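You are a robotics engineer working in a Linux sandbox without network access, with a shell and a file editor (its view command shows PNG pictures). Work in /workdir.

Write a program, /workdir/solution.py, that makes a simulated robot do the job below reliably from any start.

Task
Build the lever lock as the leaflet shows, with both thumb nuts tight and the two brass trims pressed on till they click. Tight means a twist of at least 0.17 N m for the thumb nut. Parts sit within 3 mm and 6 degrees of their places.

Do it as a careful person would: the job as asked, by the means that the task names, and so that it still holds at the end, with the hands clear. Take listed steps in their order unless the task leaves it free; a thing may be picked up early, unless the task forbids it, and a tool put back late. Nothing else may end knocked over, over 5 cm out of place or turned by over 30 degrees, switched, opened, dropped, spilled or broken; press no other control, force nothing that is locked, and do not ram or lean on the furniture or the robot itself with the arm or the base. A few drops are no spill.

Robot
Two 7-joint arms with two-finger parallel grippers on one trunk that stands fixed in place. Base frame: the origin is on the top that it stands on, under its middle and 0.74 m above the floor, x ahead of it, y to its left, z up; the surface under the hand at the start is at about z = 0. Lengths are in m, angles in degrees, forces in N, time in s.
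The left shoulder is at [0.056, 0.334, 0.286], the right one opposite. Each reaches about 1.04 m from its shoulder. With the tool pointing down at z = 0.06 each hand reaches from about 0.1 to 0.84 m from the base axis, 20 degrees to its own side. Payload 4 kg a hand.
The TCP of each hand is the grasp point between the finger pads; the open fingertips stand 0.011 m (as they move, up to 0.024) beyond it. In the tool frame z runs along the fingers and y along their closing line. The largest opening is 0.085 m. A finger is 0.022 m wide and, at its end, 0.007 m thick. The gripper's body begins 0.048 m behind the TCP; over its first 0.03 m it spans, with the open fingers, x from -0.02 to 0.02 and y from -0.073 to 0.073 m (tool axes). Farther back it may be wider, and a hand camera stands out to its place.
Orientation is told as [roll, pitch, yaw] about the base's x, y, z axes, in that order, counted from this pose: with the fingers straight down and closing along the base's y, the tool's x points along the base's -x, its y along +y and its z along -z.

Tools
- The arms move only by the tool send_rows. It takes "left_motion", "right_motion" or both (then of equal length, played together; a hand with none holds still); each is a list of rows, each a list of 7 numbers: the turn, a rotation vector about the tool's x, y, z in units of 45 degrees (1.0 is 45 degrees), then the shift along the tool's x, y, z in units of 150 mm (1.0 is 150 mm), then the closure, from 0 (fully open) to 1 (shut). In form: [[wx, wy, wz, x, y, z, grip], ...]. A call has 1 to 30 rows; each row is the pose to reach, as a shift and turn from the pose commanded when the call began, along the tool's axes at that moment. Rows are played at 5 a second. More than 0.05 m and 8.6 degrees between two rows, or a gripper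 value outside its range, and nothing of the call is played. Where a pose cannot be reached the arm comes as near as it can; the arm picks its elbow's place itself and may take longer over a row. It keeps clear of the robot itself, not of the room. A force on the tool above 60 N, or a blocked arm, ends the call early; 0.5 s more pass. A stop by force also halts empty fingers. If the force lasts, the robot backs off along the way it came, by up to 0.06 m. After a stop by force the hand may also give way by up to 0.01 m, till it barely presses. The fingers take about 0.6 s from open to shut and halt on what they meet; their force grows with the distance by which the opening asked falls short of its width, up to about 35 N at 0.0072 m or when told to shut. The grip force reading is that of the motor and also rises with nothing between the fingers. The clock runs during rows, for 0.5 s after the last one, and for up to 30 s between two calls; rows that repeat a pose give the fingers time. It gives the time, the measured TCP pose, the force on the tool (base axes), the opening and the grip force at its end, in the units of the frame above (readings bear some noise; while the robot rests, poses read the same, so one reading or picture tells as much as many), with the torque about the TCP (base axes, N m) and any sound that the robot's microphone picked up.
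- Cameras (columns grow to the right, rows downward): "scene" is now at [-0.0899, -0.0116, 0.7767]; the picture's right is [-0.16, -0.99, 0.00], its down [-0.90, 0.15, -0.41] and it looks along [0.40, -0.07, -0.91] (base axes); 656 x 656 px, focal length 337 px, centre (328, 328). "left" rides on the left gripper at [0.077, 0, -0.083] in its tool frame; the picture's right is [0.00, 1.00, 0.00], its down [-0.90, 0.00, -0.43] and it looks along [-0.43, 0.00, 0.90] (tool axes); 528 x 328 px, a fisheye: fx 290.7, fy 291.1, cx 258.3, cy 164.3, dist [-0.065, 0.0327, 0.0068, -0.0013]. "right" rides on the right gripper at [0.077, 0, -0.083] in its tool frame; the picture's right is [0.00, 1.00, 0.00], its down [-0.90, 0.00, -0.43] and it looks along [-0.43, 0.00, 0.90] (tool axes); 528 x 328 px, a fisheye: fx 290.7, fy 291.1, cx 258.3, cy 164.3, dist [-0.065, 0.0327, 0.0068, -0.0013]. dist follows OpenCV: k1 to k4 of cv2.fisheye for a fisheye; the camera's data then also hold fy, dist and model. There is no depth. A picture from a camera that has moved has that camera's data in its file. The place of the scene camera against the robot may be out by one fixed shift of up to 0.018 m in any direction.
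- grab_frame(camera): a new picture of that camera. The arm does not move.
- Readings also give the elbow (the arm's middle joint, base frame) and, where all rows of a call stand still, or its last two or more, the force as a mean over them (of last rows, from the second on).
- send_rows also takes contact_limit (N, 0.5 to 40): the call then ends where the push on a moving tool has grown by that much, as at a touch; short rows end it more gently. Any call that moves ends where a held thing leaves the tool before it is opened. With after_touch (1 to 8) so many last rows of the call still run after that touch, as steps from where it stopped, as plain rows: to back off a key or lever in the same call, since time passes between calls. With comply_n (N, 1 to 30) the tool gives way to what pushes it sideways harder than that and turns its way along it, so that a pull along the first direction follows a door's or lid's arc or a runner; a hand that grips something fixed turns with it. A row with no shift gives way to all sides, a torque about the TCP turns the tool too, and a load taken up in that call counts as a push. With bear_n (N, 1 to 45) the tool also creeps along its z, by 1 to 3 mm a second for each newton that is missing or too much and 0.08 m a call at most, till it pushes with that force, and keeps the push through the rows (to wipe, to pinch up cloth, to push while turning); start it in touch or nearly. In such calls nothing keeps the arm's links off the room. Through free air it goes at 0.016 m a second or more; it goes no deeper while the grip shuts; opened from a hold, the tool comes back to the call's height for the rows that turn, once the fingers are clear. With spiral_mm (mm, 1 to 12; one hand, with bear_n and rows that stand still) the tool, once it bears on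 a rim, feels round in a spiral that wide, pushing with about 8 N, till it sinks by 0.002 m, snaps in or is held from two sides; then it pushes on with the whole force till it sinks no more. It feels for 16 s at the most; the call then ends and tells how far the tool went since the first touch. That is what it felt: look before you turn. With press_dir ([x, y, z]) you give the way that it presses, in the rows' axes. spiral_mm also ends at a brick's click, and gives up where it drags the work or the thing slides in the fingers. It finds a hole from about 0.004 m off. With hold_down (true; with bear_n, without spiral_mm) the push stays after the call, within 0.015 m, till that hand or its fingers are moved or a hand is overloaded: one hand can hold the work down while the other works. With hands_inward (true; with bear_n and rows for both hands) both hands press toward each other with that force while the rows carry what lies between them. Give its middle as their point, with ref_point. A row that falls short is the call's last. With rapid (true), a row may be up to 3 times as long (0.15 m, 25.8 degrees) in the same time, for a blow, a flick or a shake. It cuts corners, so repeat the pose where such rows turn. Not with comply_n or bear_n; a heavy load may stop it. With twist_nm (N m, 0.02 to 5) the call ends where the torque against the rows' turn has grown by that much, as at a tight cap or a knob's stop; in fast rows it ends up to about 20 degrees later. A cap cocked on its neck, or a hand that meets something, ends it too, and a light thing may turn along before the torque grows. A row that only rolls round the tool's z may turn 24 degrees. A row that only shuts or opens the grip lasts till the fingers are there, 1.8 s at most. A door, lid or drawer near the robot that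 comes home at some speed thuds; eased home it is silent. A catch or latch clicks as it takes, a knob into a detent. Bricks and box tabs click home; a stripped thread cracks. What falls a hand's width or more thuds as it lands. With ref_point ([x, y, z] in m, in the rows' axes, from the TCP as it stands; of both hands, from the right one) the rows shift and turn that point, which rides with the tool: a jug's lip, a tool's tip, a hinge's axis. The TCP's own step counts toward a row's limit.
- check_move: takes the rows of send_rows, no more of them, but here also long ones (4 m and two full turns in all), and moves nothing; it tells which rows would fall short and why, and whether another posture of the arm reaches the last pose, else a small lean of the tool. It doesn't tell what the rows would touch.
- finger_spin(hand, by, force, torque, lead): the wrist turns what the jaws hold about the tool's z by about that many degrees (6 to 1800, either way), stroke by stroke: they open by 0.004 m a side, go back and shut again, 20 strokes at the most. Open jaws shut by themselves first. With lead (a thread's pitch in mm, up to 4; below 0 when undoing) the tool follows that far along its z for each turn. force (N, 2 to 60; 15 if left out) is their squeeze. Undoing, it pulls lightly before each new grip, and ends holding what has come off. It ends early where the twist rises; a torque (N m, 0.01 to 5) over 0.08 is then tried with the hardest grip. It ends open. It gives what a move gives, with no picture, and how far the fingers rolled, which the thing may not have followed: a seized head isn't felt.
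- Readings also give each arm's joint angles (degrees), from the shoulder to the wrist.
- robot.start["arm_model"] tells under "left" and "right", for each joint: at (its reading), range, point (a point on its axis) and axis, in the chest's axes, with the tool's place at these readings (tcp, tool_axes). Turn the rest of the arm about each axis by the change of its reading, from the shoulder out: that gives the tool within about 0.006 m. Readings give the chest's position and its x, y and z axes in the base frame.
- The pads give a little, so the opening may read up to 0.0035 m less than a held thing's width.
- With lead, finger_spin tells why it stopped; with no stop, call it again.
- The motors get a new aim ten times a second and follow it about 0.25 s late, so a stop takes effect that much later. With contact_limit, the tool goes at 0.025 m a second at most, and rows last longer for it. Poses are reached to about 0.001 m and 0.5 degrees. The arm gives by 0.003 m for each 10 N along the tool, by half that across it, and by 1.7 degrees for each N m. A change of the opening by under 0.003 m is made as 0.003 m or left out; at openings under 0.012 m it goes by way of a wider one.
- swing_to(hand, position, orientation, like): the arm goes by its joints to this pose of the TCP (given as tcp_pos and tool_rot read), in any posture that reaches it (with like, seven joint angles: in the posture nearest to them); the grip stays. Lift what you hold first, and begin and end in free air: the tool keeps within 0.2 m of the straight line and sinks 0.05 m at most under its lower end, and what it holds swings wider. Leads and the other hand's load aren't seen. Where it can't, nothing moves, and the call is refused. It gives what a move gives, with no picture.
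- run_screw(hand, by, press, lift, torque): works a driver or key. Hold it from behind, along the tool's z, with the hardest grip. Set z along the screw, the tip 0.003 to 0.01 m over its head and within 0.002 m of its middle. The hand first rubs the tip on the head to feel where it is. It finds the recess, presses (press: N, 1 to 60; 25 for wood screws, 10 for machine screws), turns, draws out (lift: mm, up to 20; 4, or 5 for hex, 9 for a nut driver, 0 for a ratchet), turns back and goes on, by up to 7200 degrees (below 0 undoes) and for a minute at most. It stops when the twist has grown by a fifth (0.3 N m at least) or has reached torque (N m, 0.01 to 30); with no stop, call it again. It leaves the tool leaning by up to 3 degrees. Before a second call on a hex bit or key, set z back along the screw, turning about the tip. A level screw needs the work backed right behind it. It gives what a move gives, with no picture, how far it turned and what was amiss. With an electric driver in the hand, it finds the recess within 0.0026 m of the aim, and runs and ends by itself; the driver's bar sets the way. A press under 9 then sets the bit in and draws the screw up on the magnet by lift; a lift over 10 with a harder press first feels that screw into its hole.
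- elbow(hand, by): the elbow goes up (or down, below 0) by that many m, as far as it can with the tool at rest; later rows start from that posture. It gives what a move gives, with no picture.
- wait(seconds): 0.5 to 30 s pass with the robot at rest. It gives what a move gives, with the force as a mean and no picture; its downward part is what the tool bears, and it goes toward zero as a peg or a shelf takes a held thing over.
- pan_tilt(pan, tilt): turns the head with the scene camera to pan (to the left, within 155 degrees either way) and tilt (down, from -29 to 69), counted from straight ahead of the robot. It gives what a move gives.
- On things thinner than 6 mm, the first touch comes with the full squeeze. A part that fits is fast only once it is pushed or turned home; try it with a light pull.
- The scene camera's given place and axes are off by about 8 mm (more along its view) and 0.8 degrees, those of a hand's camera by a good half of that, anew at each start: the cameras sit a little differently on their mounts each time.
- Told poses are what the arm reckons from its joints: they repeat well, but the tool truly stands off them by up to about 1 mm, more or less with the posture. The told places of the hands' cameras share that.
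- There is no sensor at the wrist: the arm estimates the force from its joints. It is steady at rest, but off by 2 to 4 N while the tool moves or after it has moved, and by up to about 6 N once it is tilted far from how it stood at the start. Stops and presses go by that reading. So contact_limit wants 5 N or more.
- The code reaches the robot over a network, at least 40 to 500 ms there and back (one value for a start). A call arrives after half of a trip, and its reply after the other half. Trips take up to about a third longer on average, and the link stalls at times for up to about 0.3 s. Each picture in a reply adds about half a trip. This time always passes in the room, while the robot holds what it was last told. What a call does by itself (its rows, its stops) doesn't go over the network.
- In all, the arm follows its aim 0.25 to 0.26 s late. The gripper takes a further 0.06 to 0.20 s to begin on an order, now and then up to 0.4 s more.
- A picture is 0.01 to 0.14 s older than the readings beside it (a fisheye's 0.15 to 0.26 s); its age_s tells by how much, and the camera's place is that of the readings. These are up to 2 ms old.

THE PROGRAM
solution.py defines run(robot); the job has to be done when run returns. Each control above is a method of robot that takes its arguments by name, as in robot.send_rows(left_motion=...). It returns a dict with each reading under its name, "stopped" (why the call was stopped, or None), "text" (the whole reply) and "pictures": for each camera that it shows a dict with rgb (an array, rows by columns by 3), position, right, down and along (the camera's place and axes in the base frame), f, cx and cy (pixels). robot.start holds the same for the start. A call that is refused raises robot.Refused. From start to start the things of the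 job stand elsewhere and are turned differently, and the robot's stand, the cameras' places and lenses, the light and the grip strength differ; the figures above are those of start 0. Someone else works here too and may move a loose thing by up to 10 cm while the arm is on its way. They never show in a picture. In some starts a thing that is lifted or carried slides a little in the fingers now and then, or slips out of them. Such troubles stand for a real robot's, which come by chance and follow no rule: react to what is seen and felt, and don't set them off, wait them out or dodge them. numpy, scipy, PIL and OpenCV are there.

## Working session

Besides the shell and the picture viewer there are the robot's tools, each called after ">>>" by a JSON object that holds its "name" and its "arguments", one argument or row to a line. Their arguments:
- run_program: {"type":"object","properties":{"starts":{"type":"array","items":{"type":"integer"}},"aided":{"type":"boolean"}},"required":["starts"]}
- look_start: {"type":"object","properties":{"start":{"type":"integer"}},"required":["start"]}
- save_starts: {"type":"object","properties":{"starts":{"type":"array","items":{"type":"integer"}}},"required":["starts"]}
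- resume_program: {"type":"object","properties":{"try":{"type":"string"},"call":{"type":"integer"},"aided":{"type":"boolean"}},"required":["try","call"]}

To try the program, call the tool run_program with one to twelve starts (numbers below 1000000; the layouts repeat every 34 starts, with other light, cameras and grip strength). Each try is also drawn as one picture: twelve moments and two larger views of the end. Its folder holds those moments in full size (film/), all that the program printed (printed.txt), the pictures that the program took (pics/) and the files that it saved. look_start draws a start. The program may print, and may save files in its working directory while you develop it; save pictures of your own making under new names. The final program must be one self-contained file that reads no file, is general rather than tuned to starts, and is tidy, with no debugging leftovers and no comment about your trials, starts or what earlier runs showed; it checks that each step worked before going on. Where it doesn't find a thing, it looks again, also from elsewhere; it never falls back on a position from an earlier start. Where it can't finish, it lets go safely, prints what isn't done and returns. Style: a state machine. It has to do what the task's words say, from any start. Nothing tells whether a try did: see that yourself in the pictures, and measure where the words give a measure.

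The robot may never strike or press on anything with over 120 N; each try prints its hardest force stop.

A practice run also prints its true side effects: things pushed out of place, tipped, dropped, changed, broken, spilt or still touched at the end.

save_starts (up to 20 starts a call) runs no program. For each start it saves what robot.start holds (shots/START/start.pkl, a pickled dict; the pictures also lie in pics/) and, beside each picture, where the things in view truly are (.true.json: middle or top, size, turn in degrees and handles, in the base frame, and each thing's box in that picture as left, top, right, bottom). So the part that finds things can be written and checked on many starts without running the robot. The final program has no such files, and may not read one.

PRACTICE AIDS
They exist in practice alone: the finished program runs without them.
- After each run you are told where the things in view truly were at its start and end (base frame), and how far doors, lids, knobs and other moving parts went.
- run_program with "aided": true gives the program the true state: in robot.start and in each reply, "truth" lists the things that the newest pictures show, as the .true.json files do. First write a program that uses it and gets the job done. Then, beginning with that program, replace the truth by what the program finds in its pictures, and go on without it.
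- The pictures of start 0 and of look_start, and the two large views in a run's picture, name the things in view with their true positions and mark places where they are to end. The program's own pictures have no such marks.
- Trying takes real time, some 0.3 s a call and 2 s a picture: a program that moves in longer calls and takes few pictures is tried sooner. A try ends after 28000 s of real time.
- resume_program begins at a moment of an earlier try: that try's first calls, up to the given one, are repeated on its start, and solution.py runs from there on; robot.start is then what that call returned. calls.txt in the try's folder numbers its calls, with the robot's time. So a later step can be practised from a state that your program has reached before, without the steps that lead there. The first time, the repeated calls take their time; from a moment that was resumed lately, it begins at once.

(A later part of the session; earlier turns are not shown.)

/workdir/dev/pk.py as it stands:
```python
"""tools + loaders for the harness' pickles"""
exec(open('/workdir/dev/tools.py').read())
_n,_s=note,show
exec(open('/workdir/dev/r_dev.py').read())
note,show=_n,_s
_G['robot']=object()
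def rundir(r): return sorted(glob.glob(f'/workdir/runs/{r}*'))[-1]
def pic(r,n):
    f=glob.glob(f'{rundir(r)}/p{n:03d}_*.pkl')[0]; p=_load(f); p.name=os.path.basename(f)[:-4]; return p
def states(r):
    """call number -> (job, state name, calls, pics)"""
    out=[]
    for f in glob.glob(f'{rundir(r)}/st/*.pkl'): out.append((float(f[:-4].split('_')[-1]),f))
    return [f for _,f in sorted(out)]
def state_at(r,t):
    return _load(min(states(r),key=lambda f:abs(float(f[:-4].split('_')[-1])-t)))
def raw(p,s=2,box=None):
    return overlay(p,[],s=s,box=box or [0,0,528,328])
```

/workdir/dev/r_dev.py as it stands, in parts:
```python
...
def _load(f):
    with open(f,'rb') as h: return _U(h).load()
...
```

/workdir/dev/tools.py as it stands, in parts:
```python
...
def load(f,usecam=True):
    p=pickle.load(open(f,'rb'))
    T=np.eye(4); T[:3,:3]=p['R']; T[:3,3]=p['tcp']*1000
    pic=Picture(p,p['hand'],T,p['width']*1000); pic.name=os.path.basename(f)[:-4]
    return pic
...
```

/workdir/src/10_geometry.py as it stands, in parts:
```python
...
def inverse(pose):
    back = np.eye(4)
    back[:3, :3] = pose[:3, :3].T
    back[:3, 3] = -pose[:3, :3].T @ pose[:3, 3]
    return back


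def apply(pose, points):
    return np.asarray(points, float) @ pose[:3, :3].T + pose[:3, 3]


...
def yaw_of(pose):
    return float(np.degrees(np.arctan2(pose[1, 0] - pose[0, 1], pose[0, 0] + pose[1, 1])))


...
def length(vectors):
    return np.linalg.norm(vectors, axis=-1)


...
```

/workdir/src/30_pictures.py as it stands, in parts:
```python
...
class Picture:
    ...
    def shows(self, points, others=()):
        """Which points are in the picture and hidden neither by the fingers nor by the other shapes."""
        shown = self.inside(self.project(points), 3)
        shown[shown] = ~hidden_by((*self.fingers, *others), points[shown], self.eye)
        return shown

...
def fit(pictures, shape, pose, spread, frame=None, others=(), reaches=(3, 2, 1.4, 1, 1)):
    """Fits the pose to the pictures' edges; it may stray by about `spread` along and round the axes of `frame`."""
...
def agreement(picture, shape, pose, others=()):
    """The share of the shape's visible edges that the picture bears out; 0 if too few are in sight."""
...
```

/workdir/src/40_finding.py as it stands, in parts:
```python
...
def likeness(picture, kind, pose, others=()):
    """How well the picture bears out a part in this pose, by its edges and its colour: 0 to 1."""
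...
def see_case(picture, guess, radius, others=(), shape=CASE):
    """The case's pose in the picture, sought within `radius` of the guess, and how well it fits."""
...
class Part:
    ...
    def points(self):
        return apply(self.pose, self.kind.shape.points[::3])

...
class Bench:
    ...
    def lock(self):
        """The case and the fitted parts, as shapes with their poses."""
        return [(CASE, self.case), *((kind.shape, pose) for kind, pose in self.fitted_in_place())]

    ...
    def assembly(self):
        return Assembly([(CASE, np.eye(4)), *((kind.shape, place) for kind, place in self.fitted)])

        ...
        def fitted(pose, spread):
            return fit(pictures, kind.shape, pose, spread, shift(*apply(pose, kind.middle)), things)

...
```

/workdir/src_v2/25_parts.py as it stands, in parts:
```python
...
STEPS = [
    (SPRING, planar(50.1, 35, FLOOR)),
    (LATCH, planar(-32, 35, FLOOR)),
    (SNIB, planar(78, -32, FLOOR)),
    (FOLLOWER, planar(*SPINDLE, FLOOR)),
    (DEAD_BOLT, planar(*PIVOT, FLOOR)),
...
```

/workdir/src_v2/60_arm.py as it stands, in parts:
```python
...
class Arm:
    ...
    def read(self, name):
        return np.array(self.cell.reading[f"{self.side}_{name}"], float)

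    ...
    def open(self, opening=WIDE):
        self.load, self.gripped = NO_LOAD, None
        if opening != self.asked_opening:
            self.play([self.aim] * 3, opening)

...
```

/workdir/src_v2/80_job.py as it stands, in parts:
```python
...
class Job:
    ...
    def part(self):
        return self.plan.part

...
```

View /workdir/v/m.png

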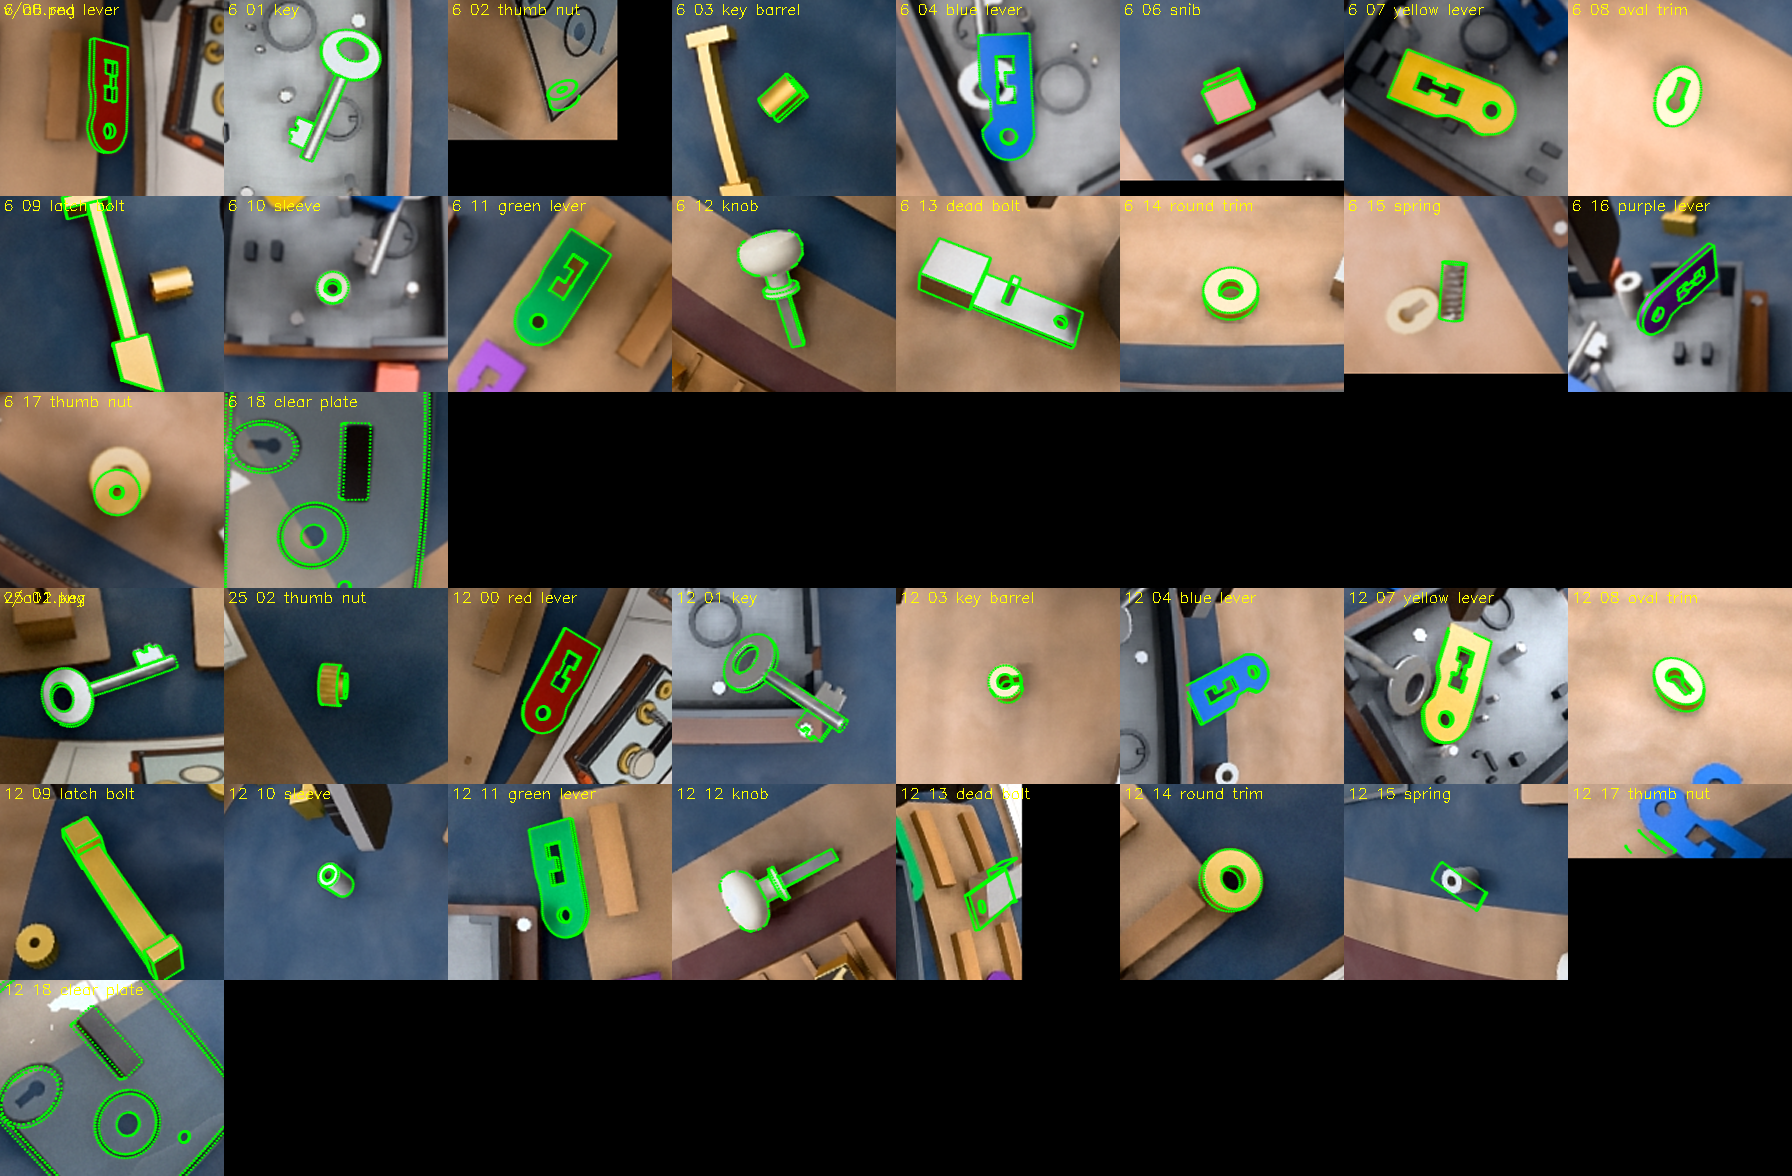

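```bash
cd /workdir && cat > dev/t_insp.py <<'E'
exec(open('/workdir/dev/pk.py').read())
R=collections.defaultdict(lambda:collections.defaultdict(list))
for d in sorted(glob.glob('/workdir/runs/026_*'))[int(sys.argv[1])::2]:
    r=os.path.basename(d)
    if r.endswith('143'): continue
    for f in states(r):
        job,name,c,n=_load(f)
        if name not in('inspect',): continue
        try: P=pic(r,n+1)
        except IndexError: continue
        b=job.bench; K,place=job.step
        case,w=see_case(P,b.case,0,[(K.shape,job.part.pose)],b.assembly())
        def test(K,place,others):
            T=fit([P],K.shape,case@place,[1.5,1.5,.5,.5,.5,3],others=others); o=inverse(case@place)@T
            return agreement(P,K.shape,T,others),likeness(P,K,T,others),length((apply(o,K.middle)-K.middle)[:2]),abs(yaw_of(o)),P.shows(apply(T,K.shape.points[::4]),others).mean()
        R[K.name]['in'].append(test(K,place,b.lock()))
        b.fitted.append((K,place))
        for K2,p2 in STEPS[len(b.fitted):len(b.fitted)+1]:
            t=test(K2,p2,b.lock())
            if t[4]>0.5: R[K2.name]['out'].append(t)
pickle.dump({k:dict(v) for k,v in R.items()},open(f'/tmp/i{sys.argv[1]}.pkl','wb'))
E
export OMP_NUM_THREADS=1; (python dev/t_insp.py 0 & python dev/t_insp.py 1; wait); python - <<'E'
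import pickle,numpy as np
np.set_printoptions(precision=2,suppress=True)
a,b=[pickle.load(open(f'/tmp/i{k}.pkl','rb')) for k in (0,1)]
for k in a:
    i=np.array(a[k].get('in',[])+b.get(k,{}).get('in',[])); o=np.array(a[k].get('out',[])+b.get(k,{}).get('out',[]))
    print('%-13s'%k,len(i),'agr',np.percentile(i[:,0],[0,50]),'lik',np.percentile(i[:,1],[0,50]),'off',i[:,2:4].max(0),'shown',i[:,4].min().round(2),'| out',len(o),*((np.percentile(o[:,0],[50,100]),np.percentile(o[:,1],[50,100])) if len(o) else ()))
E
grep -h -B8 "close look" runs/026_start*/log.txt | awk '/ plan /{k=$4} /close look/{print k,$5}' | sort | awk '{a[$1]=a[$1]" "$2} END{for(k in a) print k,substr(a[k],1,70)}'
```

```text
spring        10 agr [0.44 0.47] lik [0.48 0.62] off [0.83 1.31] shown 0.92 | out 0
latch bolt    10 agr [0.62 0.74] lik [0.8  0.86] off [0.77 0.42] shown 0.96 | out 9 [0.26 0.34] [0.11 0.17]
snib          10 agr [0.61 0.65] lik [0.41 0.57] off [1.18 1.  ] shown 0.75 | out 10 [0.27 0.42] [0.12 0.19]
follower      9 agr [0.44 0.63] lik [0.41 0.47] off [0.66 2.27] shown 0.95 | out 10 [0.27 0.41] [0.17 0.21]
dead bolt     9 agr [0.64 0.74] lik [0.55 0.64] off [0.69 0.39] shown 0.8 | out 9 [0.16 0.22] [0.12 0.17]
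red lever     9 agr [0.61 0.7 ] lik [0.75 0.78] off [0.67 0.64] shown 0.75 | out 9 [0.34 0.46] [0.17 0.21]
blue lever    9 agr [0.65 0.76] lik [0.75 0.8 ] off [0.65 0.55] shown 0.77 | out 9 [0.45 0.51] [0.22 0.26]
yellow lever  9 agr [0.7  0.77] lik [0.51 0.78] off [0.56 0.61] shown 0.71 | out 9 [0.49 0.55] [0.25 0.27]
green lever   9 agr [0.8  0.84] lik [0.87 0.88] off [0.56 0.33] shown 0.86 | out 9 [0.51 0.56] [0.26 0.28]
purple lever  9 agr [0.6  0.67] lik [0.78 0.81] off [0.42 0.62] shown 0.93 | out 9 [0.5  0.61] [0.25 0.31]
sleeve        18 agr [0.66 0.75] lik [0.28 0.55] off [1.47 0.91] shown 0.42 | out 15 [0.26 0.37] [0.11 0.17]
key barrel    9 agr [0.66 0.77] lik [0.59 0.7 ] off [1.13 1.86] shown 0.76 | out 9 [0.36 0.41] [0.18 0.21]
clear plate   8 agr [0.67 0.71] lik [0.87 0.92] off [0.86 0.35] shown 0.91 | out 9 [0.34 0.42] [0.44 0.55]
thumb nut     16 agr [0.77 0.86] lik [0.87 0.91] off [0.98 0.64] shown 0.87 | out 10 [0.29 0.39] [0.14 0.2 ]
oval trim     8 agr [0.68 0.73] lik [0.73 0.81] off [1.38 2.83] shown 0.99 | out 8 [0.44 0.55] [0.26 0.37]
round trim    8 agr [0.76 0.84] lik [0.83 0.87] off [0.91 0.67] shown 1.0 | out 8 [0.41 0.66] [0.18 0.32]
key           8 agr [0.37 0.57] lik [0.55 0.76] off [1.66 1.46] shown 0.62 | out 8 [0.23 0.31] [0.28 0.38]
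knob          8 agr [0.74 0.78] lik [0.66 0.75] off [0.96 0.6 ] shown 0.95 | out 8 [0.14 0.23] [0.1  0.13]
snib  0.54 0.62 0.62 0.65 0.65 0.69 0.71 0.76 0.77 0.80 0.80 0.81 0.85
latch  0.81 0.82 0.83 0.83 0.84 0.85 0.86 0.86 0.86 0.87 0.89
round  0.03 0.77 0.78 0.83 0.84 0.84 0.84 0.85 0.85 0.86 0.86
purple  0.78 0.79 0.82 0.84 0.84 0.84 0.85 0.86 0.86 0.86
key  0.00 0.31 0.34 0.38 0.38 0.41 0.41 0.42 0.43 0.57 0.65 0.67 0.67 0.69
red  0.78 0.80 0.81 0.82 0.83 0.83 0.84 0.85 0.85 0.87
yellow  0.77 0.84 0.85 0.85 0.87 0.87 0.87 0.87 0.87 0.89
oval  0.71 0.71 0.72 0.75 0.76 0.76 0.76 0.77 0.77 0.78 0.79 0.79
thumb  0.75 0.81 0.82 0.87 0.88 0.88 0.89 0.89 0.89 0.90 0.90 0.90 0.91 0.91
clear  0.15 0.37 0.38 0.40 0.41 0.43 0.43 0.44 0.54 0.57 0.59 0.62 0.86 0.86
follower  0.45 0.52 0.53 0.55 0.57 0.67 0.69 0.70 0.72 0.72 0.74 0.76 0.84
knob  0.74 0.77 0.79 0.79 0.81 0.83 0.84 0.86 0.90
spring  0.39 0.40 0.63 0.66 0.68 0.69 0.70 0.71 0.71 0.72 0.72 0.73 0.73 0.73
sleeve  0.03 0.56 0.57 0.58 0.61 0.61 0.62 0.62 0.67 0.67 0.67 0.68 0.69 0.70
green  0.84 0.84 0.84 0.85 0.85 0.86 0.86 0.86 0.86 0.89
dead  0.74 0.75 0.75 0.77 0.77 0.78 0.78 0.79 0.80 0.81 0.83
blue  0.82 0.82 0.82 0.84 0.85 0.85 0.86 0.86 0.87 0.87
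```

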